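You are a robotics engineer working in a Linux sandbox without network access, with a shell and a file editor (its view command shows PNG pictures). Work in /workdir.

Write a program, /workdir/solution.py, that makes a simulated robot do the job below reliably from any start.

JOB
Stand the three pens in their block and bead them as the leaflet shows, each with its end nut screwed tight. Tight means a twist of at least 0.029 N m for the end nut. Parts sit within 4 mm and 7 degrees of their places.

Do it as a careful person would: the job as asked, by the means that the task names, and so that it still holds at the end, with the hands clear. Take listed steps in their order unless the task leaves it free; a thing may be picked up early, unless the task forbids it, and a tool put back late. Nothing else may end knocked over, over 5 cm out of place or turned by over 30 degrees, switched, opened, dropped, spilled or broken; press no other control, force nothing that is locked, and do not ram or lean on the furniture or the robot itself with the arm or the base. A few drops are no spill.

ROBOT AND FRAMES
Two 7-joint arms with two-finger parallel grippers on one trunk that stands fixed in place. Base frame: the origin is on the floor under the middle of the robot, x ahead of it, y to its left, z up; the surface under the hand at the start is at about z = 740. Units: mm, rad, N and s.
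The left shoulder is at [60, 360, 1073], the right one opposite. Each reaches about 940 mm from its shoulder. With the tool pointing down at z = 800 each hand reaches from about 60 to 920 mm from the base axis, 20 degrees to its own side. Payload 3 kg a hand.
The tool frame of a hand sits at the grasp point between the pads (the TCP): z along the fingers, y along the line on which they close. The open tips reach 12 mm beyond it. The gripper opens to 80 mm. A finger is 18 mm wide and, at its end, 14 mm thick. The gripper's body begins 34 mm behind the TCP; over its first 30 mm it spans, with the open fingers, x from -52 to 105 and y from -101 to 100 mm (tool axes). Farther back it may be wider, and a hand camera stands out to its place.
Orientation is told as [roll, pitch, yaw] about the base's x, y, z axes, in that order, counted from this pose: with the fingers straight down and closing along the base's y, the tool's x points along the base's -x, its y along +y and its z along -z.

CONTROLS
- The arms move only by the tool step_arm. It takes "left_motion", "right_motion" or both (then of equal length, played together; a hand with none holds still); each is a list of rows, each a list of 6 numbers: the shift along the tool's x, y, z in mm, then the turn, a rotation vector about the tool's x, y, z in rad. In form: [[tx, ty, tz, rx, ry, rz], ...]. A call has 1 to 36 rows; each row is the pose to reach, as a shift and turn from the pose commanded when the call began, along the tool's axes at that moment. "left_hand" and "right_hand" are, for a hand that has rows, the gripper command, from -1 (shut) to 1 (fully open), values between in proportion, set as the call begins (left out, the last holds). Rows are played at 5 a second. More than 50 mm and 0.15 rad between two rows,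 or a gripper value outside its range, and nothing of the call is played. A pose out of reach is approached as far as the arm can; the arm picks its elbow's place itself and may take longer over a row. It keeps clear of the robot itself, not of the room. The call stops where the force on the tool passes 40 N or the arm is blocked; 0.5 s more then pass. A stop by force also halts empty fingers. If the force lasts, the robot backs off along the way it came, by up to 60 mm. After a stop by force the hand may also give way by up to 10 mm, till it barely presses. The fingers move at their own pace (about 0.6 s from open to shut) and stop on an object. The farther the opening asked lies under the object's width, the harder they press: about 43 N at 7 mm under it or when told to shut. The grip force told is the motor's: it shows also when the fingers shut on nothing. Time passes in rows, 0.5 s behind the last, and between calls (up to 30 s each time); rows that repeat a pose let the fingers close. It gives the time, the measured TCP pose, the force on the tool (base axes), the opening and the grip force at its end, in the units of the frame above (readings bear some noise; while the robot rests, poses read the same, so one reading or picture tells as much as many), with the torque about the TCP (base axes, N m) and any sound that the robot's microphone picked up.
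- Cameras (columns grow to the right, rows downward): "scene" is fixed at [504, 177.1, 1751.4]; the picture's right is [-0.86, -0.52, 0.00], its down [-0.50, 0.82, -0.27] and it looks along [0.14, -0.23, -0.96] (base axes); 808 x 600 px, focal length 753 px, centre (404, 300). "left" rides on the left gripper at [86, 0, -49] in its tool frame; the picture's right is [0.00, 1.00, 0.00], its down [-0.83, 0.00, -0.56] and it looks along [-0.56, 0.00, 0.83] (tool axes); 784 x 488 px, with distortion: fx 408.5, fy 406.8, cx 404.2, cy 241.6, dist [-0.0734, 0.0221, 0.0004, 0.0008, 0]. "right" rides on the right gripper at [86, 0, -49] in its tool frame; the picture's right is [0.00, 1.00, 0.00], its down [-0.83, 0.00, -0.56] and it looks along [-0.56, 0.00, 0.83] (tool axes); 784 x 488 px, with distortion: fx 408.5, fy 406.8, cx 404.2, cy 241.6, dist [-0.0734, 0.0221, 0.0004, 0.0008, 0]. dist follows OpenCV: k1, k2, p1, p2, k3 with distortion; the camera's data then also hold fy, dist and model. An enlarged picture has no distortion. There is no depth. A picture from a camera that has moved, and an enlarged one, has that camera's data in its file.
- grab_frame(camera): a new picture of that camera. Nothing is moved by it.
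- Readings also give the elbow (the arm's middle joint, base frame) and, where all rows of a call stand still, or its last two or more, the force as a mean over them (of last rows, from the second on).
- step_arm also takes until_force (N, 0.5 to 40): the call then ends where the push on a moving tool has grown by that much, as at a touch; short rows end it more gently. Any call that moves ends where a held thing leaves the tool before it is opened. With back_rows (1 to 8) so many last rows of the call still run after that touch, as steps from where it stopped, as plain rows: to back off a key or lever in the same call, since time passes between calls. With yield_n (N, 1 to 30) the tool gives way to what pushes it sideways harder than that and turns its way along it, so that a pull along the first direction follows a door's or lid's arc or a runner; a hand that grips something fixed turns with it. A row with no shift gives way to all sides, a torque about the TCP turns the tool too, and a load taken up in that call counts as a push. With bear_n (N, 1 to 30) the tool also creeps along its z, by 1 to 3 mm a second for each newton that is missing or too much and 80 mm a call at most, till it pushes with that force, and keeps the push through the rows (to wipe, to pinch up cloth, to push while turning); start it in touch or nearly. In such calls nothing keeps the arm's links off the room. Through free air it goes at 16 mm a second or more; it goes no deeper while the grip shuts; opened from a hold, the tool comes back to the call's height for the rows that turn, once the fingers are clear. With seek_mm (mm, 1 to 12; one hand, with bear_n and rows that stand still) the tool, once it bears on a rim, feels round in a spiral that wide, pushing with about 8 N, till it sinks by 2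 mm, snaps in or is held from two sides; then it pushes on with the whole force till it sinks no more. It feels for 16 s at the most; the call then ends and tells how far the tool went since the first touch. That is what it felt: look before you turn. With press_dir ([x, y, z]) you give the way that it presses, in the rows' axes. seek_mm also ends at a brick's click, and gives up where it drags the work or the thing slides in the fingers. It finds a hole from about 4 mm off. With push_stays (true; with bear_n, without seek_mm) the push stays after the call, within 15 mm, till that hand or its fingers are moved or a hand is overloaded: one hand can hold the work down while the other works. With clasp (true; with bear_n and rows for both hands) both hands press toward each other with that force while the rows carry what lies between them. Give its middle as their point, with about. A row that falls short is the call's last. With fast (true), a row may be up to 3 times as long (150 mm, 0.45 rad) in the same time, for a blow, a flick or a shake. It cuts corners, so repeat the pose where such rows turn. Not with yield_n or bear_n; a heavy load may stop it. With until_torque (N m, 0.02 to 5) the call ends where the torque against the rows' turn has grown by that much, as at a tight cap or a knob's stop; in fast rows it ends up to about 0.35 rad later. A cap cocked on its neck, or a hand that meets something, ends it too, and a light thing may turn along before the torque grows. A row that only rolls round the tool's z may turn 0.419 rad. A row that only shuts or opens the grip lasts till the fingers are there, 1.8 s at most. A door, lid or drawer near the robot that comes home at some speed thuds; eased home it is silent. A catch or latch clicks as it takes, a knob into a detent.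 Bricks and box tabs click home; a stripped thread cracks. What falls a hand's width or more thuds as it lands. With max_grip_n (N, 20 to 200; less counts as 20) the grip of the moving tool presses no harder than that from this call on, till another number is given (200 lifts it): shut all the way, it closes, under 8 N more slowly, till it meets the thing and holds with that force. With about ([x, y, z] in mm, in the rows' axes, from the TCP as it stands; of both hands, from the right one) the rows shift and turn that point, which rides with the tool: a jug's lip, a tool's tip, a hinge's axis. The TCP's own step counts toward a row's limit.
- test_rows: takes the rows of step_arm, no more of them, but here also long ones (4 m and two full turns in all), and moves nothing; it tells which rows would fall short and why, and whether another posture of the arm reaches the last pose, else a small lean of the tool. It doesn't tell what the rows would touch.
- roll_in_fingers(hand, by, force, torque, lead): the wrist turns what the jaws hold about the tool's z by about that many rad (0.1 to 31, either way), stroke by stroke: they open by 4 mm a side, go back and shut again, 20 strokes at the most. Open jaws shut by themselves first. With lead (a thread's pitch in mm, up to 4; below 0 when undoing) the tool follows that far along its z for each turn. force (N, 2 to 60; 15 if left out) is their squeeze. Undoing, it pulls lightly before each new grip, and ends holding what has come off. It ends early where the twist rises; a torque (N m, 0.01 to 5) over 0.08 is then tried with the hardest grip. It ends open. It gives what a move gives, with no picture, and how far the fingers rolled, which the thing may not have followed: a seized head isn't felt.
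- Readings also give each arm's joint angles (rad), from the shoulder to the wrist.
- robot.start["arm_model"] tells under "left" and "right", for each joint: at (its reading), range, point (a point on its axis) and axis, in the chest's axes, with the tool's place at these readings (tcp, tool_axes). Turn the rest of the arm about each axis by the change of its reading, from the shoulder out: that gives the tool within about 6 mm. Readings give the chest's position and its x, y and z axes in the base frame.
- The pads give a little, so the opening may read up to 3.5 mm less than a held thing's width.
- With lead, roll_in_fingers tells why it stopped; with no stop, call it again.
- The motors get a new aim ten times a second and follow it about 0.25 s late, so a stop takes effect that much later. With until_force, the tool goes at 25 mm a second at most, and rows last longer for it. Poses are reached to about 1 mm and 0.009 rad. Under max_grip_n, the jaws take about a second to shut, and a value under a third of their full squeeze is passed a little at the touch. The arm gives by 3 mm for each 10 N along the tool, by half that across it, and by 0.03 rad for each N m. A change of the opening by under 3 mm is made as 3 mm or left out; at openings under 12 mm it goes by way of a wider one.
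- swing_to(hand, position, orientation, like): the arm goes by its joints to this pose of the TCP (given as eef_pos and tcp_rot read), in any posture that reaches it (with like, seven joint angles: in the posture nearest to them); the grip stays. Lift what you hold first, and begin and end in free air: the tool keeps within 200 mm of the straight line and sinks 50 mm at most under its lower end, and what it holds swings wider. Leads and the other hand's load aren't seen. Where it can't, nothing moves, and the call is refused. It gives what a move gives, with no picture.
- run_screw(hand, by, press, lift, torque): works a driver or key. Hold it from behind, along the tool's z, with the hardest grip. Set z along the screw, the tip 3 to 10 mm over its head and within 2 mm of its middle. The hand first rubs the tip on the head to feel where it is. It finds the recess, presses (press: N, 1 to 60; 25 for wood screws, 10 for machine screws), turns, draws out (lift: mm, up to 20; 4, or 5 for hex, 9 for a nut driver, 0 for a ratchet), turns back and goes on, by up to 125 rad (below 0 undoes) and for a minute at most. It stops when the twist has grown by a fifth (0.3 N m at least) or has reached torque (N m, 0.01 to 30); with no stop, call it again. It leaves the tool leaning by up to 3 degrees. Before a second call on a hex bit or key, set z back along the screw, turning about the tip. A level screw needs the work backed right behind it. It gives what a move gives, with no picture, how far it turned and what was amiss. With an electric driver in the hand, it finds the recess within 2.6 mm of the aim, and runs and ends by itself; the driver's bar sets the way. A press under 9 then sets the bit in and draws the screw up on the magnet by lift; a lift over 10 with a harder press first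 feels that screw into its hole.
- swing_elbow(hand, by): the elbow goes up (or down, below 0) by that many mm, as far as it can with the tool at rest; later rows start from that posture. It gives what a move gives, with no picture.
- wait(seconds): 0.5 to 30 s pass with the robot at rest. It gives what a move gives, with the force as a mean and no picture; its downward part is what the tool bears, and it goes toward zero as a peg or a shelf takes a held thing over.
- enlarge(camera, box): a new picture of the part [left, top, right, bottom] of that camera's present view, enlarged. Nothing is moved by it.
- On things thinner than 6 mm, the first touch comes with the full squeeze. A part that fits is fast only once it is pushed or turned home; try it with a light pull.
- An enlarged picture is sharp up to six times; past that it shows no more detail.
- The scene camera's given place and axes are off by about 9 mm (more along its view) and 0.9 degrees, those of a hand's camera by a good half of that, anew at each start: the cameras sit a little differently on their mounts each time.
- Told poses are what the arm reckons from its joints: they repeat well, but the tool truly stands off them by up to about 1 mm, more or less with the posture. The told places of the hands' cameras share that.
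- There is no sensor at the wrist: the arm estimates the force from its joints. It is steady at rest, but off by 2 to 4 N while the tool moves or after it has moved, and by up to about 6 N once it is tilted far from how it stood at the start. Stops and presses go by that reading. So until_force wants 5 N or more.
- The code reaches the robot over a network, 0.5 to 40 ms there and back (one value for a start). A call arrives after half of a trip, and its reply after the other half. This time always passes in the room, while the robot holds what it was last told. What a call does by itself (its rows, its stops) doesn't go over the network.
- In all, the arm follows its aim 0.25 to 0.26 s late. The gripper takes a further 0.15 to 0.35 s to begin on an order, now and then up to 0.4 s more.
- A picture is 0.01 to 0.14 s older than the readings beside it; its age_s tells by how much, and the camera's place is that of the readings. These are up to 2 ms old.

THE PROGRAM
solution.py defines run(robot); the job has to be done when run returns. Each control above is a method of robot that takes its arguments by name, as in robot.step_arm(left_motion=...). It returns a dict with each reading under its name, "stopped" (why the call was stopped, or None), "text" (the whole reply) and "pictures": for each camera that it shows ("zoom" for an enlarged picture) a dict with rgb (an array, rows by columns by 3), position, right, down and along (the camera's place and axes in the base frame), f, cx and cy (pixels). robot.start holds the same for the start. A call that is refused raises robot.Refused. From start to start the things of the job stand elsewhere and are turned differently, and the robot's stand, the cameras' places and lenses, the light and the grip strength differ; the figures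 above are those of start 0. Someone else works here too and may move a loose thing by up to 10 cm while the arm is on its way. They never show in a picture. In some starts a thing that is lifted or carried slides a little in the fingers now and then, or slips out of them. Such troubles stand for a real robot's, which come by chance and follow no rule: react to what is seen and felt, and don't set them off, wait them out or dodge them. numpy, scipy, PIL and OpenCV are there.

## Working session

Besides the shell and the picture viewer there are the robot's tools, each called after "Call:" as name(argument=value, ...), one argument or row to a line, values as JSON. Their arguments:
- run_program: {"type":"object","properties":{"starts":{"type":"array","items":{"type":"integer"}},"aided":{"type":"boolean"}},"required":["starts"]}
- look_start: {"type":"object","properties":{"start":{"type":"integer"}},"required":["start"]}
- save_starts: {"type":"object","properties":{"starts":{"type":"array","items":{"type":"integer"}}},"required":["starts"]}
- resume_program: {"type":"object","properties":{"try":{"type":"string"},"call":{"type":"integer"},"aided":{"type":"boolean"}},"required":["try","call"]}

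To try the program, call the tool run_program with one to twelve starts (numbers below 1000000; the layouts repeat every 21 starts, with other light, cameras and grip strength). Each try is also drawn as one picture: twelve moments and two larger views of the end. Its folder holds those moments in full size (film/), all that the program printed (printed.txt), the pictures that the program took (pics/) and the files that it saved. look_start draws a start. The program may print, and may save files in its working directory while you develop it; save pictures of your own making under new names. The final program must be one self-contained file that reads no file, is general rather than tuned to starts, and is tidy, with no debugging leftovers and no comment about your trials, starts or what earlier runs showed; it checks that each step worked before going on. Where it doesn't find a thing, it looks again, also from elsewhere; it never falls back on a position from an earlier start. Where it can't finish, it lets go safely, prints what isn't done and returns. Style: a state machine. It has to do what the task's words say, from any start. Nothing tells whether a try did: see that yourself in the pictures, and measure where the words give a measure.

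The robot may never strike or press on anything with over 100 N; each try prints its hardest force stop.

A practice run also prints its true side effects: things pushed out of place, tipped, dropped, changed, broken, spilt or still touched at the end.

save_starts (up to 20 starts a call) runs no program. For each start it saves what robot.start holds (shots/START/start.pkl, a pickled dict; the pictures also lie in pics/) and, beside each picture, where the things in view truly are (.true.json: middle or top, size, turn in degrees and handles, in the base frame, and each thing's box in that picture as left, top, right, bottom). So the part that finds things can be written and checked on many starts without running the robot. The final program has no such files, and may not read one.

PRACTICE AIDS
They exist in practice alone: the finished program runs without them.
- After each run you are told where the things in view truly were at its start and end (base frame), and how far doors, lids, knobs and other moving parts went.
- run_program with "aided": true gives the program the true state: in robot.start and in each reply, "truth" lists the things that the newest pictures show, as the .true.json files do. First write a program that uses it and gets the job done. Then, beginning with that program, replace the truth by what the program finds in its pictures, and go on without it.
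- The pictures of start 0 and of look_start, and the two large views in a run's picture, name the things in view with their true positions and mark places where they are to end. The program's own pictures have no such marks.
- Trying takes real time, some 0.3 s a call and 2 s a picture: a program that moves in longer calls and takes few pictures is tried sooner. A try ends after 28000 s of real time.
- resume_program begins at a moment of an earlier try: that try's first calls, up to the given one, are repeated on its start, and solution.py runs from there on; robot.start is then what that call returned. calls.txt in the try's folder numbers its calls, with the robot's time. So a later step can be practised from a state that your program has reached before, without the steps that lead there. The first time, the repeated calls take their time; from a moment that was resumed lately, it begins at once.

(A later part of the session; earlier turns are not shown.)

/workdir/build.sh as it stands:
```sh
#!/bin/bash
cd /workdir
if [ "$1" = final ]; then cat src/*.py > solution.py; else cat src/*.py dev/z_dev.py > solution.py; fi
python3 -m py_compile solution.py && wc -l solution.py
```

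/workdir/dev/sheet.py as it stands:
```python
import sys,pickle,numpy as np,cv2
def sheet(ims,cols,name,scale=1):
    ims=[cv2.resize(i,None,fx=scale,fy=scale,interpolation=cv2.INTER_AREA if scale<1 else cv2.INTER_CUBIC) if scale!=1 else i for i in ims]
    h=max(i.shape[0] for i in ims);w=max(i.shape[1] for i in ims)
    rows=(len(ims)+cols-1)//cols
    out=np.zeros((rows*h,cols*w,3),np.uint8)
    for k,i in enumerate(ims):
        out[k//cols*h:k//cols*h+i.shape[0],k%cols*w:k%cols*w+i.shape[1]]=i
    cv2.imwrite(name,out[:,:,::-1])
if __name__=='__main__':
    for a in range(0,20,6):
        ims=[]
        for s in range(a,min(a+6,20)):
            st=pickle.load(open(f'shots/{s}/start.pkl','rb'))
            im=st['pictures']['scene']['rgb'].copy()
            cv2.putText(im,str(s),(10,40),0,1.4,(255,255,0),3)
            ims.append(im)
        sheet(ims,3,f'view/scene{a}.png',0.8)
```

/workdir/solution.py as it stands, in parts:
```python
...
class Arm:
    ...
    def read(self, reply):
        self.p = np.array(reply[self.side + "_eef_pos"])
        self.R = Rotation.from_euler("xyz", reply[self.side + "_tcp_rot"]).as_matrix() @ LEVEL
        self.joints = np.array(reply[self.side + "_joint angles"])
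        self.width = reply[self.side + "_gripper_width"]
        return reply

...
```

```bash
cd /workdir && ./build.sh final && wc -l solution.py && awk 'length>120' solution.py | wc -l && diff <(cat dev/solution_063.py) solution.py; python3 -c "import ast;ast.parse(open('/workdir/solution.py').read())"; grep -n "open(\|truth\|np.load\|pickle\|imwrite" solution.py
```

```text
1967 solution.py
1967 solution.py
0
1116c1116
<         """Whether a part lies close behind the block while that has room to be drawn toward the robot."""
---
>         """Whether a part lies behind the block while that has room to be drawn toward the robot."""
1118c1118
<         return (gap_on_table(part.balls(), block) < DRAW and (part.p - self.block.p) @ away > 0
---
>         return (gap_on_table(part.balls(), block) < 180 and (part.p - self.block.p) @ away > 0
1252c1252
<         if gap_on_table(block[::3], fixed[::2]) < 6 + margin:
---
>         if gap_on_table(block[::2], fixed) < 3 + margin:
1692,1693d1691
<         if grasp is None and isinstance(thing, Part) and table.behind_block(thing):
<             return self.draw_block
1696a1695,1697
>         if grasp is None and isinstance(thing, Part) and table.behind_block(thing):
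>             thing.leeway = 0
>             return self.draw_block
```

Call:
run_program(
  starts=[184,185,186,187,188,189,190,191,192,193,194,195],
)

```text
start 184: the program ran to its end; ended at 1252 s after 902 calls; force stops 0; side effects: none; picture: runs/064_start184/film.png
truly, at the start (base frame, mm): pen block middle [655.0, 93.0, 763.0], turned 83.0 degrees; pink pen middle [839.0, 296.0, 759.0], turned -117.0 degrees; white round bead middle [698.0, -264.0, 758.0], turned 58.0 degrees; red diamond bead middle [731.0, 12.0, 750.0], turned -133.0 degrees; yellow round bead middle [795.0, 29.0, 750.0], turned 72.0 degrees; teal pen middle [816.0, 250.0, 759.0], turned -117.0 degrees; blue barrel bead middle [812.0, -328.0, 750.0], turned 35.0 degrees; white diamond bead middle [691.0, -72.0, 750.0], turned 26.0 degrees; green round bead middle [642.0, -104.0, 750.0], turned -50.0 degrees; black pen middle [861.0, 341.0, 759.0], turned -117.0 degrees; orange round bead middle [871.0, -279.0, 750.0], turned -44.0 degrees; purple barrel bead middle [743.0, 71.0, 750.0], turned -170.0 degrees; pink diamond bead middle [601.0, -223.0, 750.0], turned -168.0 degrees; end nut middle [730.0, -219.0, 756.0], turned -90.0 degrees; end nut middle [730.0, -171.0, 756.0], turned -90.0 degrees; end nut middle [780.0, -267.0, 756.0], turned -90.0 degrees
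truly, at the end (base frame, mm): pen block middle [636.0, 50.0, 763.0], turned 83.0 degrees; pink pen middle [627.0, -20.0, 822.0], turned -108.0 degrees; white round bead middle [626.0, -21.0, 840.0], turned 85.0 degrees; red diamond bead middle [626.0, -21.0, 860.0], turned -5.0 degrees; yellow round bead middle [626.0, -21.0, 880.0], turned 126.0 degrees; teal pen middle [637.0, 49.0, 822.0], turned -89.0 degrees; blue barrel bead middle [638.0, 49.0, 840.0], turned 110.0 degrees; white diamond bead middle [639.0, 49.0, 860.0], turned -87.0 degrees; green round bead middle [639.0, 49.0, 880.0], turned -60.0 degrees; black pen middle [644.0, 119.0, 822.0], turned -106.0 degrees; orange round bead middle [644.0, 119.0, 840.0], turned -50.0 degrees; purple barrel bead middle [644.0, 119.0, 860.0], turned -31.0 degrees; pink diamond bead middle [643.0, 119.0, 880.0], turned -146.0 degrees; end nut middle [639.0, 49.0, 898.0], turned -66.0 degrees; end nut middle [626.0, -21.0, 898.0], turned -111.0 degrees; end nut middle [643.0, 119.0, 898.0], turned -44.0 degrees
The pink pen stands.
The teal pen stands.
The black pen stands.
The white round bead is on the pink pen.
The blue barrel bead is on the teal pen.
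The orange round bead is on the black pen.
The red diamond bead is on the pink pen.
The white diamond bead is on the teal pen.
The purple barrel bead is on the black pen.
The yellow round bead is on the pink pen.
The green round bead is on the teal pen.
The pink diamond bead is on the black pen.
The steel nut is on the pink pen.
The steel nut is on the teal pen.
The steel nut is on the black pen.
The nut on the pink pen is tight.
The nut on the teal pen is tight.
The nut on the black pen is tight.
The three pens are beaded and their nuts are tight.

start 185: the program ran to its end; ended at 1691 s after 1234 calls; force stops 0; side effects: none; picture: runs/064_start185/film.png
truly, at the start (base frame, mm): pen block middle [740.0, 110.0, 763.0], turned -90.0 degrees; pink pen middle [856.0, 386.0, 759.0], turned -97.0 degrees; white round bead middle [604.0, -207.0, 750.0], turned -80.0 degrees; red diamond bead middle [653.0, 6.0, 750.0], turned 27.0 degrees; yellow round bead middle [576.0, 20.0, 750.0], turned 150.0 degrees; teal pen middle [850.0, 335.0, 759.0], turned -97.0 degrees; blue barrel bead middle [851.0, -242.0, 750.0], turned -22.0 degrees; white diamond bead middle [806.0, 116.0, 750.0], turned 118.0 degrees; green round bead middle [636.0, 143.0, 750.0], turned 157.0 degrees; black pen middle [861.0, 436.0, 759.0], turned -97.0 degrees; orange round bead middle [721.0, -248.0, 758.0], turned -19.0 degrees; purple barrel bead middle [676.0, 260.0, 750.0], turned 58.0 degrees; pink diamond bead middle [678.0, -215.0, 758.0], turned 88.0 degrees; end nut middle [725.0, -190.0, 756.0], turned -84.0 degrees; end nut middle [720.0, -143.0, 756.0], turned -84.0 degrees; end nut middle [795.0, -223.0, 754.0], turned 140.0 degrees
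truly, at the end (base frame, mm): pen block middle [660.0, 50.0, 763.0], turned -82.0 degrees; pink pen middle [650.0, 119.0, 822.0], turned -71.0 degrees; white round bead middle [649.0, 118.0, 840.0], turned -60.0 degrees; red diamond bead middle [649.0, 118.0, 860.0], turned 100.0 degrees; yellow round bead middle [648.0, 117.0, 880.0], turned -151.0 degrees; teal pen middle [661.0, 50.0, 822.0], turned -70.0 degrees; blue barrel bead middle [661.0, 50.0, 840.0], turned -5.0 degrees; white diamond bead middle [661.0, 50.0, 860.0], turned 73.0 degrees; green round bead middle [661.0, 50.0, 880.0], turned 126.0 degrees; black pen middle [671.0, -19.0, 822.0], turned -95.0 degrees; orange round bead middle [671.0, -19.0, 840.0], turned 0.0 degrees; purple barrel bead middle [672.0, -19.0, 860.0], turned 89.0 degrees; pink diamond bead middle [673.0, -19.0, 880.0], turned 48.0 degrees; end nut middle [661.0, 50.0, 898.0], turned -76.0 degrees; end nut middle [648.0, 117.0, 898.0], turned -119.0 degrees; end nut middle [673.0, -20.0, 898.0], turned 150.0 degrees
Setback in fetch: the steel nut is not where it was
Setback in set_down: the right arm did not get to [ 745. -300.  770.]: stopped in row 1 (right hand): the held thing left the tool; the commanded pose is now the measured one
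The black pen stands.
Setback in insert: the left arm did not get to [660. 440. 870.]: stopped in row 2 (left hand): the held thing left the tool; the commanded pose is now the measured one
The teal pen stands.
Setback in insert: the left arm did not get to [747. 414. 806.]: stopped in row 3 (left hand): the held thing left the tool; the commanded pose is now the measured one
The pink pen stands.
The white round bead is on the pink pen.
The blue barrel bead is on the teal pen.
The orange round bead is on the black pen.
The red diamond bead is on the pink pen.
The white diamond bead is on the teal pen.
The purple barrel bead is on the black pen.
The yellow round bead is on the pink pen.
The green round bead is on the teal pen.
The pink diamond bead is on the black pen.
The steel nut is on the pink pen.
The steel nut is on the teal pen.
The steel nut is on the black pen.
The nut on the black pen is tight.
The nut on the teal pen is tight.
The nut on the pink pen is tight.
The three pens are beaded and their nuts are tight.

start 186: the program ran to its end; ended at 1390 s after 988 calls; force stops 0; side effects: none; picture: runs/064_start186/film.png
truly, at the start (base frame, mm): pen block middle [727.0, 195.0, 763.0], turned -86.0 degrees; pink pen middle [751.0, 451.0, 759.0], turned -82.0 degrees; white round bead middle [663.0, -157.0, 758.0], turned 34.0 degrees; red diamond bead middle [835.0, 25.0, 750.0], turned 168.0 degrees; yellow round bead middle [606.0, 128.0, 750.0], turned 106.0 degrees; teal pen middle [758.0, 400.0, 759.0], turned -82.0 degrees; blue barrel bead middle [785.0, -266.0, 750.0], turned 146.0 degrees; white diamond bead middle [769.0, 49.0, 750.0], turned 11.0 degrees; green round bead middle [857.0, 120.0, 750.0], turned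 -79.0 degrees; black pen middle [744.0, 501.0, 759.0], turned -82.0 degrees; orange round bead middle [845.0, -129.0, 750.0], turned -80.0 degrees; purple barrel bead middle [816.0, 101.0, 750.0], turned 78.0 degrees; pink diamond bead middle [614.0, -107.0, 750.0], turned -78.0 degrees; end nut middle [730.0, -119.0, 756.0], turned -90.0 degrees; end nut middle [730.0, -71.0, 756.0], turned -90.0 degrees; end nut middle [797.0, -165.0, 754.0], turned -28.0 degrees
truly, at the end (base frame, mm): pen block middle [613.0, 51.0, 763.0], turned -98.0 degrees; pink pen middle [623.0, 119.0, 822.0], turned -108.0 degrees; white round bead middle [623.0, 119.0, 840.0], turned 88.0 degrees; red diamond bead middle [623.0, 119.0, 860.0], turned 37.0 degrees; yellow round bead middle [623.0, 118.0, 880.0], turned 140.0 degrees; teal pen middle [614.0, 50.0, 822.0], turned -87.0 degrees; blue barrel bead middle [614.0, 50.0, 840.0], turned 177.0 degrees; white diamond bead middle [614.0, 50.0, 860.0], turned -4.0 degrees; green round bead middle [615.0, 50.0, 880.0], turned -101.0 degrees; black pen middle [604.0, -18.0, 822.0], turned -110.0 degrees; orange round bead middle [604.0, -17.0, 840.0], turned -80.0 degrees; purple barrel bead middle [605.0, -17.0, 860.0], turned 60.0 degrees; pink diamond bead middle [605.0, -17.0, 880.0], turned -108.0 degrees; end nut middle [615.0, 49.0, 898.0], turned -65.0 degrees; end nut middle [623.0, 118.0, 898.0], turned -86.0 degrees; end nut middle [606.0, -17.0, 898.0], turned -18.0 degrees
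The black pen stands.
The teal pen stands.
The pink pen stands.
The white round bead is on the pink pen.
The blue barrel bead is on the teal pen.
The orange round bead is on the black pen.
The red diamond bead is on the pink pen.
The white diamond bead is on the teal pen.
The purple barrel bead is on the black pen.
The yellow round bead is on the pink pen.
The green round bead is on the teal pen.
The pink diamond bead is on the black pen.
The steel nut is on the pink pen.
The steel nut is on the teal pen.
The steel nut is on the black pen.
The nut on the black pen is tight.
The nut on the teal pen is tight.
The nut on the pink pen is tight.
The three pens are beaded and their nuts are tight.

start 187: the program ran to its end; ended at 1347 s after 965 calls; force stops 0; side effects: none; picture: runs/064_start187/film.png
truly, at the start (base frame, mm): pen block middle [719.0, 156.0, 763.0], turned -163.0 degrees; pink pen middle [759.0, 332.0, 759.0], turned -99.0 degrees; white round bead middle [604.0, -259.0, 750.0], turned 109.0 degrees; red diamond bead middle [784.0, 57.0, 750.0], turned -130.0 degrees; yellow round bead middle [784.0, -148.0, 758.0], turned 3.0 degrees; teal pen middle [751.0, 281.0, 759.0], turned -99.0 degrees; blue barrel bead middle [839.0, -322.0, 750.0], turned 147.0 degrees; white diamond bead middle [641.0, 20.0, 750.0], turned 61.0 degrees; green round bead middle [714.0, -6.0, 750.0], turned 78.0 degrees; black pen middle [767.0, 381.0, 759.0], turned -99.0 degrees; orange round bead middle [878.0, -153.0, 750.0], turned 134.0 degrees; purple barrel bead middle [765.0, -55.0, 750.0], turned 6.0 degrees; pink diamond bead middle [582.0, -195.0, 750.0], turned 148.0 degrees; end nut middle [730.0, -219.0, 756.0], turned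 -90.0 degrees; end nut middle [730.0, -171.0, 756.0], turned -90.0 degrees; end nut middle [780.0, -267.0, 756.0], turned -90.0 degrees
truly, at the end (base frame, mm): pen block middle [624.0, 27.0, 763.0], turned -81.0 degrees; pink pen middle [614.0, 95.0, 822.0], turned -92.0 degrees; white round bead middle [614.0, 95.0, 840.0], turned -134.0 degrees; red diamond bead middle [614.0, 95.0, 860.0], turned -131.0 degrees; yellow round bead middle [615.0, 95.0, 880.0], turned -35.0 degrees; teal pen middle [624.0, 28.0, 822.0], turned -71.0 degrees; blue barrel bead middle [624.0, 28.0, 840.0], turned -177.0 degrees; white diamond bead middle [624.0, 29.0, 860.0], turned -70.0 degrees; green round bead middle [624.0, 30.0, 880.0], turned -66.0 degrees; black pen middle [635.0, -43.0, 822.0], turned -92.0 degrees; orange round bead middle [636.0, -44.0, 840.0], turned -64.0 degrees; purple barrel bead middle [636.0, -44.0, 860.0], turned -124.0 degrees; pink diamond bead middle [636.0, -44.0, 880.0], turned 147.0 degrees; end nut middle [624.0, 30.0, 898.0], turned -62.0 degrees; end nut middle [615.0, 94.0, 898.0], turned -100.0 degrees; end nut middle [636.0, -44.0, 898.0], turned -71.0 degrees
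The black pen stands.
The teal pen stands.
The pink pen stands.
The white round bead is on the pink pen.
The blue barrel bead is on the teal pen.
The orange round bead is on the black pen.
The red diamond bead is on the pink pen.
The white diamond bead is on the teal pen.
The purple barrel bead is on the black pen.
The yellow round bead is on the pink pen.
The green round bead is on the teal pen.
The pink diamond bead is on the black pen.
The steel nut is on the pink pen.
The steel nut is on the teal pen.
The steel nut is on the black pen.
The nut on the black pen is tight.
The nut on the teal pen is tight.
The nut on the pink pen is tight.
The three pens are beaded and their nuts are tight.

start 188: the program ran to its end; ended at 1356 s after 961 calls; force stops 0; side effects: none; picture: runs/064_start188/film.png
truly, at the start (base frame, mm): pen block middle [675.0, 125.0, 763.0], turned 142.0 degrees; pink pen middle [831.0, 312.0, 759.0], turned -89.0 degrees; white round bead middle [586.0, -286.0, 750.0], turned -22.0 degrees; red diamond bead middle [646.0, -49.0, 750.0], turned 126.0 degrees; yellow round bead middle [803.0, -134.0, 758.0], turned 69.0 degrees; teal pen middle [833.0, 261.0, 759.0], turned -89.0 degrees; blue barrel bead middle [869.0, -236.0, 750.0], turned 163.0 degrees; white diamond bead middle [711.0, -98.0, 758.0], turned -142.0 degrees; green round bead middle [814.0, -36.0, 750.0], turned -118.0 degrees; black pen middle [830.0, 362.0, 759.0], turned -89.0 degrees; orange round bead middle [687.0, -361.0, 750.0], turned -3.0 degrees; purple barrel bead middle [808.0, 77.0, 750.0], turned -59.0 degrees; pink diamond bead middle [641.0, -232.0, 750.0], turned -115.0 degrees; end nut middle [730.0, -219.0, 756.0],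 turned -90.0 degrees; end nut middle [730.0, -171.0, 756.0], turned -90.0 degrees; end nut middle [780.0, -267.0, 756.0], turned -90.0 degrees
truly, at the end (base frame, mm): pen block middle [649.0, 49.0, 763.0], turned 98.0 degrees; pink pen middle [659.0, -19.0, 822.0], turned -94.0 degrees; white round bead middle [659.0, -18.0, 840.0], turned -6.0 degrees; red diamond bead middle [659.0, -18.0, 860.0], turned 129.0 degrees; yellow round bead middle [659.0, -17.0, 880.0], turned 99.0 degrees; teal pen middle [650.0, 48.0, 822.0], turned -89.0 degrees; blue barrel bead middle [651.0, 48.0, 840.0], turned -149.0 degrees; white diamond bead middle [651.0, 48.0, 860.0], turned 162.0 degrees; green round bead middle [651.0, 47.0, 880.0], turned 127.0 degrees; black pen middle [640.0, 118.0, 822.0], turned -92.0 degrees; orange round bead middle [641.0, 117.0, 840.0], turned 32.0 degrees; purple barrel bead middle [641.0, 117.0, 860.0], turned -9.0 degrees; pink diamond bead middle [642.0, 117.0, 880.0], turned 144.0 degrees; end nut middle [652.0, 48.0, 898.0], turned -67.0 degrees; end nut middle [659.0, -17.0, 898.0], turned -103.0 degrees; end nut middle [642.0, 117.0, 898.0], turned -47.0 degrees
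The pink pen stands.
The teal pen stands.
The black pen stands.
The white round bead is on the pink pen.
The blue barrel bead is on the teal pen.
The orange round bead is on the black pen.
The red diamond bead is on the pink pen.
The white diamond bead is on the teal pen.
The purple barrel bead is on the black pen.
The yellow round bead is on the pink pen.
The green round bead is on the teal pen.
The pink diamond bead is on the black pen.
The steel nut is on the pink pen.
The steel nut is on the teal pen.
The steel nut is on the black pen.
The nut on the pink pen is tight.
The nut on the teal pen is tight.
The nut on the black pen is tight.
The three pens are beaded and their nuts are tight.

start 189: the program ran to its end; ended at 1369 s after 1004 calls; force stops 0; side effects: none; picture: runs/064_start189/film.png
truly, at the start (base frame, mm): pen block middle [709.0, 71.0, 763.0], turned 20.0 degrees; pink pen middle [728.0, 247.0, 759.0], turned -84.0 degrees; white round bead middle [741.0, -403.0, 750.0], turned 113.0 degrees; red diamond bead middle [597.0, -187.0, 750.0], turned -127.0 degrees; yellow round bead middle [657.0, -129.0, 750.0], turned 132.0 degrees; teal pen middle [734.0, 196.0, 759.0], turned -84.0 degrees; blue barrel bead middle [642.0, -338.0, 750.0], turned -41.0 degrees; white diamond bead middle [592.0, -61.0, 750.0], turned 68.0 degrees; green round bead middle [720.0, -40.0, 750.0], turned 43.0 degrees; black pen middle [723.0, 296.0, 759.0], turned -84.0 degrees; orange round bead middle [913.0, -250.0, 750.0], turned -35.0 degrees; purple barrel bead middle [770.0, -60.0, 750.0], turned -160.0 degrees; pink diamond bead middle [625.0, -282.0, 750.0], turned 180.0 degrees; end nut middle [787.0, -275.0, 756.0],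 turned -95.0 degrees; end nut middle [791.0, -227.0, 756.0], turned -95.0 degrees; end nut middle [834.0, -341.0, 754.0], turned 91.0 degrees
truly, at the end (base frame, mm): pen block middle [649.0, 51.0, 763.0], turned 106.0 degrees; pink pen middle [667.0, -18.0, 822.0], turned -85.0 degrees; white round bead middle [668.0, -19.0, 840.0], turned 137.0 degrees; red diamond bead middle [667.0, -20.0, 860.0], turned -116.0 degrees; yellow round bead middle [667.0, -20.0, 880.0], turned 83.0 degrees; teal pen middle [650.0, 51.0, 822.0], turned -64.0 degrees; blue barrel bead middle [651.0, 52.0, 840.0], turned 2.0 degrees; white diamond bead middle [651.0, 52.0, 860.0], turned 73.0 degrees; green round bead middle [652.0, 52.0, 880.0], turned -71.0 degrees; black pen middle [630.0, 119.0, 822.0], turned -62.0 degrees; orange round bead middle [630.0, 120.0, 840.0], turned -116.0 degrees; purple barrel bead middle [630.0, 121.0, 860.0], turned 103.0 degrees; pink diamond bead middle [630.0, 122.0, 880.0], turned -157.0 degrees; end nut middle [652.0, 52.0, 898.0], turned -61.0 degrees; end nut middle [667.0, -20.0, 898.0], turned -92.0 degrees; end nut middle [630.0, 122.0, 898.0], turned -101.0 degrees
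The pink pen stands.
The teal pen stands.
The black pen stands.
The white round bead is on the pink pen.
The blue barrel bead is on the teal pen.
The orange round bead is on the black pen.
The red diamond bead is on the pink pen.
Setback in fetch: the white diamond bead is not where it was
The white diamond bead is on the teal pen.
The purple barrel bead is on the black pen.
The yellow round bead is on the pink pen.
The green round bead is on the teal pen.
The pink diamond bead is on the black pen.
The steel nut is on the pink pen.
The steel nut is on the teal pen.
The steel nut is on the black pen.
The nut on the pink pen is tight.
The nut on the teal pen is tight.
The nut on the black pen is tight.
The three pens are beaded and their nuts are tight.

start 190: the program ran to its end; ended at 1620 s after 1222 calls; force stops 0; side effects: none; picture: runs/064_start190/film.png
truly, at the start (base frame, mm): pen block middle [734.0, 130.0, 763.0], turned -179.0 degrees; pink pen middle [665.0, 296.0, 759.0], turned -89.0 degrees; white round bead middle [620.0, -401.0, 750.0], turned 119.0 degrees; red diamond bead middle [711.0, -132.0, 758.0], turned -160.0 degrees; yellow round bead middle [785.0, -16.0, 750.0], turned 64.0 degrees; teal pen middle [666.0, 245.0, 759.0], turned -89.0 degrees; blue barrel bead middle [605.0, -266.0, 758.0], turned -76.0 degrees; white diamond bead middle [651.0, 46.0, 750.0], turned 147.0 degrees; green round bead middle [806.0, -68.0, 750.0], turned 139.0 degrees; black pen middle [663.0, 346.0, 759.0], turned -89.0 degrees; orange round bead middle [837.0, -380.0, 750.0], turned -174.0 degrees; purple barrel bead middle [828.0, -136.0, 750.0], turned 33.0 degrees; pink diamond bead middle [605.0, -220.0, 758.0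], turned -103.0 degrees; end nut middle [654.0, -231.0, 756.0], turned -103.0 degrees; end nut middle [693.0, -197.0, 755.0], turned -130.0 degrees; end nut middle [692.0, -290.0, 756.0], turned -103.0 degrees
truly, at the end (base frame, mm): pen block middle [648.0, 25.0, 763.0], turned -89.0 degrees; pink pen middle [647.0, 94.0, 822.0], turned -100.0 degrees; white round bead middle [647.0, 94.0, 840.0], turned 158.0 degrees; red diamond bead middle [648.0, 93.0, 860.0], turned 88.0 degrees; yellow round bead middle [648.0, 93.0, 880.0], turned 3.0 degrees; teal pen middle [647.0, 25.0, 822.0], turned -101.0 degrees; blue barrel bead middle [646.0, 24.0, 840.0], turned -77.0 degrees; white diamond bead middle [646.0, 24.0, 860.0], turned -40.0 degrees; green round bead middle [645.0, 24.0, 880.0], turned 91.0 degrees; black pen middle [649.0, -45.0, 822.0], turned -101.0 degrees; orange round bead middle [650.0, -46.0, 840.0], turned -148.0 degrees; purple barrel bead middle [650.0, -46.0, 860.0], turned 25.0 degrees; pink diamond bead middle [650.0, -46.0, 880.0], turned -99.0 degrees; end nut middle [645.0, 24.0, 898.0], turned -90.0 degrees; end nut middle [647.0, 93.0, 898.0], turned -75.0 degrees; end nut middle [651.0, -46.0, 898.0], turned -85.0 degrees
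Setback in set_down: the left arm did not get to [657.  59. 800.]: stopped in row 2 (left hand): the held thing left the tool; the commanded pose is now the measured one
The black pen stands.
The teal pen stands.
The pink pen stands.
Setback in thread: the white round bead does not go onto the rod
The white round bead is on the pink pen.
The blue barrel bead is on the teal pen.
The orange round bead is on the black pen.
The red diamond bead is on the pink pen.
The white diamond bead is on the teal pen.
The purple barrel bead is on the black pen.
The yellow round bead is on the pink pen.
The green round bead is on the teal pen.
The pink diamond bead is on the black pen.
The steel nut is on the pink pen.
The steel nut is on the teal pen.
Setback in thread: the right arm did not get to [ 682. -174.  935.]: stopped in row 6 (right hand): the held thing left the tool; the commanded pose is now the measured one
The steel nut is on the black pen.
The nut on the black pen is tight.
The nut on the teal pen is tight.
The nut on the pink pen is tight.
The three pens are beaded and their nuts are tight.

start 191: the program ran to its end; ended at 1549 s after 1125 calls; force stops 0; side effects: none; picture: runs/064_start191/film.png
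truly, at the start (base frame, mm): pen block middle [740.0, 60.0, 763.0], turned -90.0 degrees; pink pen middle [716.0, 352.0, 759.0], turned -85.0 degrees; white round bead middle [616.0, -182.0, 750.0], turned -64.0 degrees; red diamond bead middle [640.0, -121.0, 750.0], turned -36.0 degrees; yellow round bead middle [842.0, -4.0, 750.0], turned -24.0 degrees; teal pen middle [720.0, 301.0, 759.0], turned -85.0 degrees; blue barrel bead middle [787.0, -376.0, 750.0], turned -138.0 degrees; white diamond bead middle [827.0, -75.0, 750.0], turned 94.0 degrees; green round bead middle [660.0, -35.0, 750.0], turned 77.0 degrees; black pen middle [712.0, 401.0, 759.0], turned -85.0 degrees; orange round bead middle [832.0, -399.0, 750.0], turned 154.0 degrees; purple barrel bead middle [601.0, -21.0, 750.0], turned -171.0 degrees; pink diamond bead middle [706.0, -240.0, 758.0], turned -88.0 degrees; end nut middle [756.0, -238.0, 756.0], turned -88.0 degrees; end nut middle [754.0, -190.0, 756.0], turned -88.0 degrees; end nut middle [800.0, -270.0, 754.0], turned -89.0 degrees
truly, at the end (base frame, mm): pen block middle [685.0, 28.0, 763.0], turned -82.0 degrees; pink pen middle [676.0, 98.0, 822.0], turned -71.0 degrees; white round bead middle [677.0, 98.0, 840.0], turned -76.0 degrees; red diamond bead middle [677.0, 98.0, 860.0], turned 1.0 degrees; yellow round bead middle [677.0, 98.0, 880.0], turned 11.0 degrees; teal pen middle [683.0, 27.0, 822.0], turned -71.0 degrees; blue barrel bead middle [683.0, 26.0, 840.0], turned -108.0 degrees; white diamond bead middle [683.0, 26.0, 860.0], turned 92.0 degrees; green round bead middle [682.0, 26.0, 880.0], turned 111.0 degrees; black pen middle [696.0, -42.0, 822.0], turned -117.0 degrees; orange round bead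 middle [696.0, -42.0, 840.0], turned 176.0 degrees; purple barrel bead middle [697.0, -42.0, 860.0], turned -162.0 degrees; pink diamond bead middle [697.0, -43.0, 880.0], turned -65.0 degrees; end nut middle [681.0, 25.0, 898.0], turned -64.0 degrees; end nut middle [678.0, 98.0, 898.0], turned -96.0 degrees; end nut middle [698.0, -43.0, 898.0], turned -36.0 degrees
Setback in insert: the left arm was stopped in its swing: stopped (left hand): the held thing left the tool; the commanded pose is now the measured one
The black pen stands.
The teal pen stands.
The pink pen stands.
The white round bead is on the pink pen.
The blue barrel bead is on the teal pen.
The orange round bead is on the black pen.
The red diamond bead is on the pink pen.
The white diamond bead is on the teal pen.
The purple barrel bead is on the black pen.
The yellow round bead is on the pink pen.
The green round bead is on the teal pen.
The pink diamond bead is on the black pen.
The steel nut is on the pink pen.
The steel nut is on the teal pen.
The steel nut is on the black pen.
The nut on the black pen is tight.
The nut on the teal pen is tight.
The nut on the pink pen is tight.
The three pens are beaded and their nuts are tight.

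start 192: the program ran to its end; ended at 1721 s after 1209 calls; force stops 0; side effects: none; picture: runs/064_start192/film.png
truly, at the start (base frame, mm): pen block middle [747.0, 192.0, 763.0], turned 1.0 degrees; pink pen middle [848.0, 367.0, 759.0], turned -105.0 degrees; white round bead middle [600.0, -300.0, 750.0], turned 164.0 degrees; red diamond bead middle [849.0, 96.0, 750.0], turned 42.0 degrees; yellow round bead middle [789.0, 118.0, 750.0], turned -93.0 degrees; teal pen middle [835.0, 317.0, 759.0], turned -105.0 degrees; blue barrel bead middle [747.0, -288.0, 750.0], turned -35.0 degrees; white diamond bead middle [719.0, 82.0, 750.0], turned 144.0 degrees; green round bead middle [663.0, 34.0, 750.0], turned 23.0 degrees; black pen middle [861.0, 415.0, 759.0], turned -105.0 degrees; orange round bead middle [811.0, -273.0, 750.0], turned -52.0 degrees; purple barrel bead middle [835.0, 263.0, 750.0], turned 16.0 degrees; pink diamond bead middle [689.0, -148.0, 758.0], turned -85.0 degrees; end nut middle [739.0, -144.0, 756.0], turned -85.0 degrees; end nut middle [735.0, -96.0, 756.0], turned -85.0 degrees; end nut middle [762.0, -249.0, 746.0], turned -82.0 degrees
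truly, at the end (base frame, mm): pen block middle [601.0, 27.0, 763.0], turned 90.0 degrees; pink pen middle [602.0, -44.0, 822.0], turned -102.0 degrees; white round bead middle [603.0, -43.0, 840.0], turned -164.0 degrees; red diamond bead middle [603.0, -43.0, 860.0], turned 39.0 degrees; yellow round bead middle [604.0, -43.0, 880.0], turned -113.0 degrees; teal pen middle [602.0, 27.0, 822.0], turned -78.0 degrees; blue barrel bead middle [603.0, 27.0, 840.0], turned 1.0 degrees; white diamond bead middle [603.0, 27.0, 860.0], turned -83.0 degrees; green round bead middle [604.0, 27.0, 880.0], turned 169.0 degrees; black pen middle [602.0, 96.0, 822.0], turned -101.0 degrees; orange round bead middle [602.0, 95.0, 840.0], turned -10.0 degrees; purple barrel bead middle [602.0, 94.0, 860.0], turned 52.0 degrees; pink diamond bead middle [603.0, 94.0, 880.0], turned -77.0 degrees; end nut middle [604.0, 27.0, 898.0], turned -93.0 degrees; end nut middle [604.0, -44.0, 898.0], turned -93.0 degrees; end nut middle [603.0, 94.0, 898.0], turned 57.0 degrees
Setback in fetch: the steel nut is not where it was
The pink pen stands.
The teal pen stands.
The black pen stands.
The white round bead is on the pink pen.
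The blue barrel bead is on the teal pen.
The orange round bead is on the black pen.
The red diamond bead is on the pink pen.
The white diamond bead is on the teal pen.
The purple barrel bead is on the black pen.
The yellow round bead is on the pink pen.
The green round bead is on the teal pen.
The pink diamond bead is on the black pen.
The steel nut is on the pink pen.
Setback in thread: the right arm did not get to [629.  -9. 935.]: stopped in row 6 (right hand): the held thing left the tool; the commanded pose is now the measured one
Setback in lift: the steel nut does not sit well in the fingers
The steel nut is on the teal pen.
The steel nut is on the black pen.
The nut on the pink pen is tight.
The nut on the teal pen is tight.
The nut on the black pen is tight.
The three pens are beaded and their nuts are tight.

start 193: the program ran to its end; ended at 2286 s after 1781 calls; force stops 0; side effects: none; picture: runs/064_start193/film.png
truly, at the start (base frame, mm): pen block middle [643.0, 369.0, 763.0], turned -82.0 degrees; pink pen middle [823.0, 385.0, 759.0], turned -83.0 degrees; white round bead middle [638.0, -197.0, 750.0], turned -100.0 degrees; red diamond bead middle [650.0, 112.0, 750.0], turned -90.0 degrees; yellow round bead middle [887.0, 111.0, 750.0], turned 42.0 degrees; teal pen middle [830.0, 334.0, 759.0], turned -83.0 degrees; blue barrel bead middle [738.0, -227.0, 758.0], turned -177.0 degrees; white diamond bead middle [842.0, 30.0, 750.0], turned 64.0 degrees; green round bead middle [709.0, 137.0, 750.0], turned -116.0 degrees; black pen middle [817.0, 434.0, 759.0], turned -83.0 degrees; orange round bead middle [762.0, -283.0, 750.0], turned 116.0 degrees; purple barrel bead middle [716.0, 88.0, 750.0], turned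 -100.0 degrees; pink diamond bead middle [730.0, -169.0, 758.0], turned -90.0 degrees; end nut middle [780.0, -169.0, 756.0], turned -90.0 degrees; end nut middle [786.0, -104.0, 754.0], turned -109.0 degrees; end nut middle [834.0, -203.0, 754.0], turned -77.0 degrees
truly, at the end (base frame, mm): pen block middle [649.0, -46.0, 763.0], turned -90.0 degrees; pink pen middle [649.0, 24.0, 822.0], turned -98.0 degrees; white round bead middle [649.0, 24.0, 840.0], turned -173.0 degrees; red diamond bead middle [649.0, 24.0, 860.0], turned -44.0 degrees; yellow round bead middle [899.0, 28.0, 750.0], turned 44.0 degrees; teal pen middle [649.0, -47.0, 822.0], turned -97.0 degrees; blue barrel bead middle [649.0, -47.0, 840.0], turned 121.0 degrees; white diamond bead middle [649.0, -47.0, 860.0], turned 70.0 degrees; green round bead middle [709.0, 137.0, 750.0], turned -116.0 degrees; black pen middle [648.0, -116.0, 822.0], turned -97.0 degrees; orange round bead middle [649.0, -116.0, 840.0], turned 94.0 degrees; purple barrel bead middle [648.0, -117.0, 860.0], turned -18.0 degrees; pink diamond bead middle [730.0, -169.0, 758.0], turned -90.0 degrees; end nut middle [780.0, -169.0, 756.0], turned -90.0 degrees; end nut middle [645.0, -298.0, 748.0], turned -87.0 degrees; end nut middle [688.0, -279.0, 748.0], turned 111.0 degrees
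Setback in fetch: the yellow round bead is not where it was
Setback in lift: the steel nut does not sit well in the fingers
Setback in set_down: the right arm did not get to [ 665. -240.  806.]: stopped in row 5 (right hand): the held thing left the tool; the commanded pose is now the measured one
The black pen stands.
The teal pen stands.
The pink pen stands.
The white round bead is on the pink pen.
The blue barrel bead is on the teal pen.
The orange round bead is on the black pen.
The red diamond bead is on the pink pen.
The white diamond bead is on the teal pen.
The purple barrel bead is on the black pen.
Setback in choose: there is no way to take hold of the next thing
Setback in choose: there is no way to take hold of the next thing
Setback in choose: there is no way to take hold of the next thing
Setback in choose: there is no way to take hold of the next thing
Setback in choose: there is no way to take hold of the next thing
Setback in choose: there is no way to take hold of the next thing
Setback in choose: there is no way to take hold of the next thing
Setback in choose: there is no way to take hold of the next thing
Setback in choose: there is no way to take hold of the next thing
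Setback in choose: there is no way to take hold of the next thing
Setback in choose: there is no way to take hold of the next thing
Setback in choose: there is no way to take hold of the next thing
Setback in choose: there is no way to take hold of the next thing
Setback in choose: there is no way to take hold of the next thing
Setback in choose: there is no way to take hold of the next thing
Setback in choose: there is no way to take hold of the next thing
Setback in choose: there is no way to take hold of the next thing
Setback in choose: there is no way to take hold of the next thing
Not done: the pink pen lacks its yellow round bead, steel nut; the teal pen lacks its green round bead, steel nut; the black pen lacks its pink diamond bead, steel nut

start 194: the program ran to its end; ended at 1601 s after 1137 calls; force stops 0; side effects: none; picture: runs/064_start194/film.png
truly, at the start (base frame, mm): pen block middle [723.0, -42.0, 763.0], turned 176.0 degrees; pink pen middle [692.0, 288.0, 759.0], turned -101.0 degrees; white round bead middle [589.0, -339.0, 750.0], turned 76.0 degrees; red diamond bead middle [843.0, 64.0, 750.0], turned 0.0 degrees; yellow round bead middle [597.0, 89.0, 750.0], turned 91.0 degrees; teal pen middle [682.0, 238.0, 759.0], turned -101.0 degrees; blue barrel bead middle [753.0, -395.0, 750.0], turned 32.0 degrees; white diamond bead middle [799.0, 100.0, 750.0], turned -137.0 degrees; green round bead middle [727.0, 157.0, 750.0], turned 131.0 degrees; black pen middle [701.0, 337.0, 759.0], turned -101.0 degrees; orange round bead middle [846.0, -366.0, 750.0], turned 128.0 degrees; purple barrel bead middle [650.0, -113.0, 750.0], turned 30.0 degrees; pink diamond bead middle [588.0, -137.0, 750.0], turned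 -72.0 degrees; end nut middle [730.0, -269.0, 756.0], turned -90.0 degrees; end nut middle [753.0, -209.0, 754.0], turned -3.0 degrees; end nut middle [780.0, -317.0, 756.0], turned -90.0 degrees
truly, at the end (base frame, mm): pen block middle [648.0, 51.0, 763.0], turned 98.0 degrees; pink pen middle [659.0, -19.0, 822.0], turned -93.0 degrees; white round bead middle [659.0, -20.0, 840.0], turned 106.0 degrees; red diamond bead middle [659.0, -20.0, 860.0], turned 147.0 degrees; yellow round bead middle [659.0, -20.0, 880.0], turned 55.0 degrees; teal pen middle [648.0, 51.0, 822.0], turned 63.0 degrees; blue barrel bead middle [649.0, 51.0, 840.0], turned 66.0 degrees; white diamond bead middle [648.0, 51.0, 860.0], turned -134.0 degrees; green round bead middle [649.0, 51.0, 880.0], turned -121.0 degrees; black pen middle [640.0, 120.0, 822.0], turned -92.0 degrees; orange round bead middle [641.0, 121.0, 840.0], turned 162.0 degrees; purple barrel bead middle [641.0, 121.0, 860.0], turned -27.0 degrees; pink diamond bead middle [642.0, 121.0, 880.0], turned -67.0 degrees; end nut middle [642.0, 121.0, 898.0], turned -64.0 degrees; end nut middle [659.0, -20.0, 898.0], turned -97.0 degrees; end nut middle [649.0, 52.0, 898.0], turned -49.0 degrees
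Setback in fetch: the yellow round bead is not where it was
The pink pen stands.
Setback in insert: the left arm did not get to [696. 372. 885.]: stopped in row 3 (left hand): the held thing left the tool; the commanded pose is now the measured one
The teal pen stands.
The black pen stands.
The white round bead is on the pink pen.
The blue barrel bead is on the teal pen.
The orange round bead is on the black pen.
The red diamond bead is on the pink pen.
The white diamond bead is on the teal pen.
The purple barrel bead is on the black pen.
The yellow round bead is on the pink pen.
The green round bead is on the teal pen.
The pink diamond bead is on the black pen.
The steel nut is on the pink pen.
The steel nut is on the teal pen.
The steel nut is on the black pen.
The nut on the pink pen is tight.
The nut on the teal pen is tight.
The nut on the black pen is tight.
The three pens are beaded and their nuts are tight.

start 195: the program ran to its end; ended at 1996 s after 1673 calls; force stops 0; side effects: bp purple barrel on the floor; picture: runs/064_start195/film.png
truly, at the start (base frame, mm): pen block middle [772.0, 139.0, 763.0], turned -169.0 degrees; pink pen middle [664.0, 311.0, 759.0], turned -84.0 degrees; white round bead middle [680.0, -267.0, 758.0], turned -90.0 degrees; red diamond bead middle [610.0, 129.0, 750.0], turned 34.0 degrees; yellow round bead middle [650.0, -59.0, 750.0], turned 149.0 degrees; teal pen middle [669.0, 260.0, 759.0], turned -84.0 degrees; blue barrel bead middle [680.0, -398.0, 750.0], turned 47.0 degrees; white diamond bead middle [853.0, 24.0, 750.0], turned 46.0 degrees; green round bead middle [765.0, 43.0, 750.0], turned 157.0 degrees; black pen middle [658.0, 361.0, 759.0], turned -84.0 degrees; orange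 round bead middle [897.0, -266.0, 750.0], turned 19.0 degrees; purple barrel bead middle [735.0, -102.0, 758.0], turned 178.0 degrees; pink diamond bead middle [593.0, -213.0, 750.0], turned 69.0 degrees; end nut middle [730.0, -219.0, 756.0], turned -90.0 degrees; end nut middle [730.0, -171.0, 756.0], turned -90.0 degrees; end nut middle [780.0, -267.0, 756.0], turned -90.0 degrees
truly, at the end (base frame, mm): pen block middle [649.0, 26.0, 763.0], turned -82.0 degrees; pink pen middle [639.0, 98.0, 822.0], turned -68.0 degrees; white round bead middle [639.0, 98.0, 840.0], turned -54.0 degrees; red diamond bead middle [639.0, 100.0, 860.0], turned -23.0 degrees; yellow round bead middle [640.0, 101.0, 880.0], turned -174.0 degrees; teal pen middle [648.0, 28.0, 822.0], turned -43.0 degrees; blue barrel bead middle [647.0, 29.0, 840.0], turned 86.0 degrees; white diamond bead middle [647.0, 30.0, 860.0], turned 53.0 degrees; green round bead middle [646.0, 31.0, 880.0], turned 90.0 degrees; black pen middle [657.0, -44.0, 822.0], turned -140.0 degrees; orange round bead middle [640.0, 14.0, 797.0], turned -55.0 degrees; purple barrel bead middle [528.0, 91.0, 9.0], turned 87.0 degrees; pink diamond bead middle [657.0, -45.0, 840.0], turned -46.0 degrees; end nut middle [646.0, 31.0, 900.0], turned -70.0 degrees; end nut middle [639.0, 101.0, 900.0], turned -126.0 degrees; end nut middle [655.0, -47.0, 900.0], turned -109.0 degrees
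The black pen stands.
Setback in insert: the teal pen is not between the fingers
The teal pen stands.
The pink pen stands.
The white round bead is on the pink pen.
The blue barrel bead is on the teal pen.
The orange round bead is on the black pen.
The red diamond bead is on the pink pen.
The white diamond bead is on the teal pen.
The purple barrel bead is on the black pen.
The yellow round bead is on the pink pen.
The green round bead is on the teal pen.
The pink diamond bead is on the black pen.
The steel nut is on the pink pen.
The steel nut is on the teal pen.
The steel nut is on the black pen.
Setback in hold_pen: the black pen is not where it was
Not found: the orange round bead, the purple barrel bead, the pink diamond bead
Not found: the orange round bead, the purple barrel bead, the pink diamond bead
Not found: the orange round bead, the purple barrel bead, the pink diamond bead
Not found: the orange round bead, the purple barrel bead, the pink diamond bead
Not found: the orange round bead, the purple barrel bead, the pink diamond bead
Not found: the orange round bead, the purple barrel bead, the pink diamond bead
Not found: the orange round bead, the purple barrel bead, the pink diamond bead
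Not found: the orange round bead, the purple barrel bead, the pink diamond bead
Not done: the pink pen has a loose nut; the teal pen has a loose nut; the black pen lacks its orange round bead, purple barrel bead, pink diamond bead
```

```bash
cd /workdir && cat dev/pl.py dev/ps.py && ls runs/064_start195 && wc -l runs/064_start195/calls.txt && ls runs/064_start195/pics | wc -l
```

```text
import sys,glob,json,os
d='/workdir/runs/'+sys.argv[1]
calls=[l.split() for l in open(d+'/calls.txt')]
enl=[(int(c[0]),float(c[1])) for c in calls if c[3]=='enlarge']
fs=sorted(glob.glob(d+'/pics/*_zoom.json'),key=lambda f:int(os.path.basename(f).split('_')[0]))
print(len(enl),len(fs))
for (n,t),f in zip(enl,fs):
    if int(sys.argv[2])<=n<=int(sys.argv[3]):
        j=json.load(open(f)); print(n,t,os.path.basename(f),j['position'],[round(x,2) for x in j['along']],j['f'])
import sys,cv2
sys.path.insert(0,'/workdir/dev')
from sheet import sheet
ims=[]
for n in sys.argv[4:]:
    im=cv2.imread(f'/workdir/runs/{sys.argv[1]}/pics/{int(n):03d}_zoom.png')[:,:,::-1].copy(); cv2.putText(im,n,(5,25),0,0.9,(255,255,0),2); ims.append(im)
sheet(ims,int(sys.argv[2]),'/workdir/view/a.png',float(sys.argv[3]))
calls.txt
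film
film.png
pics
printed.txt
solution.py
1673 runs/064_start195/calls.txt
942
```

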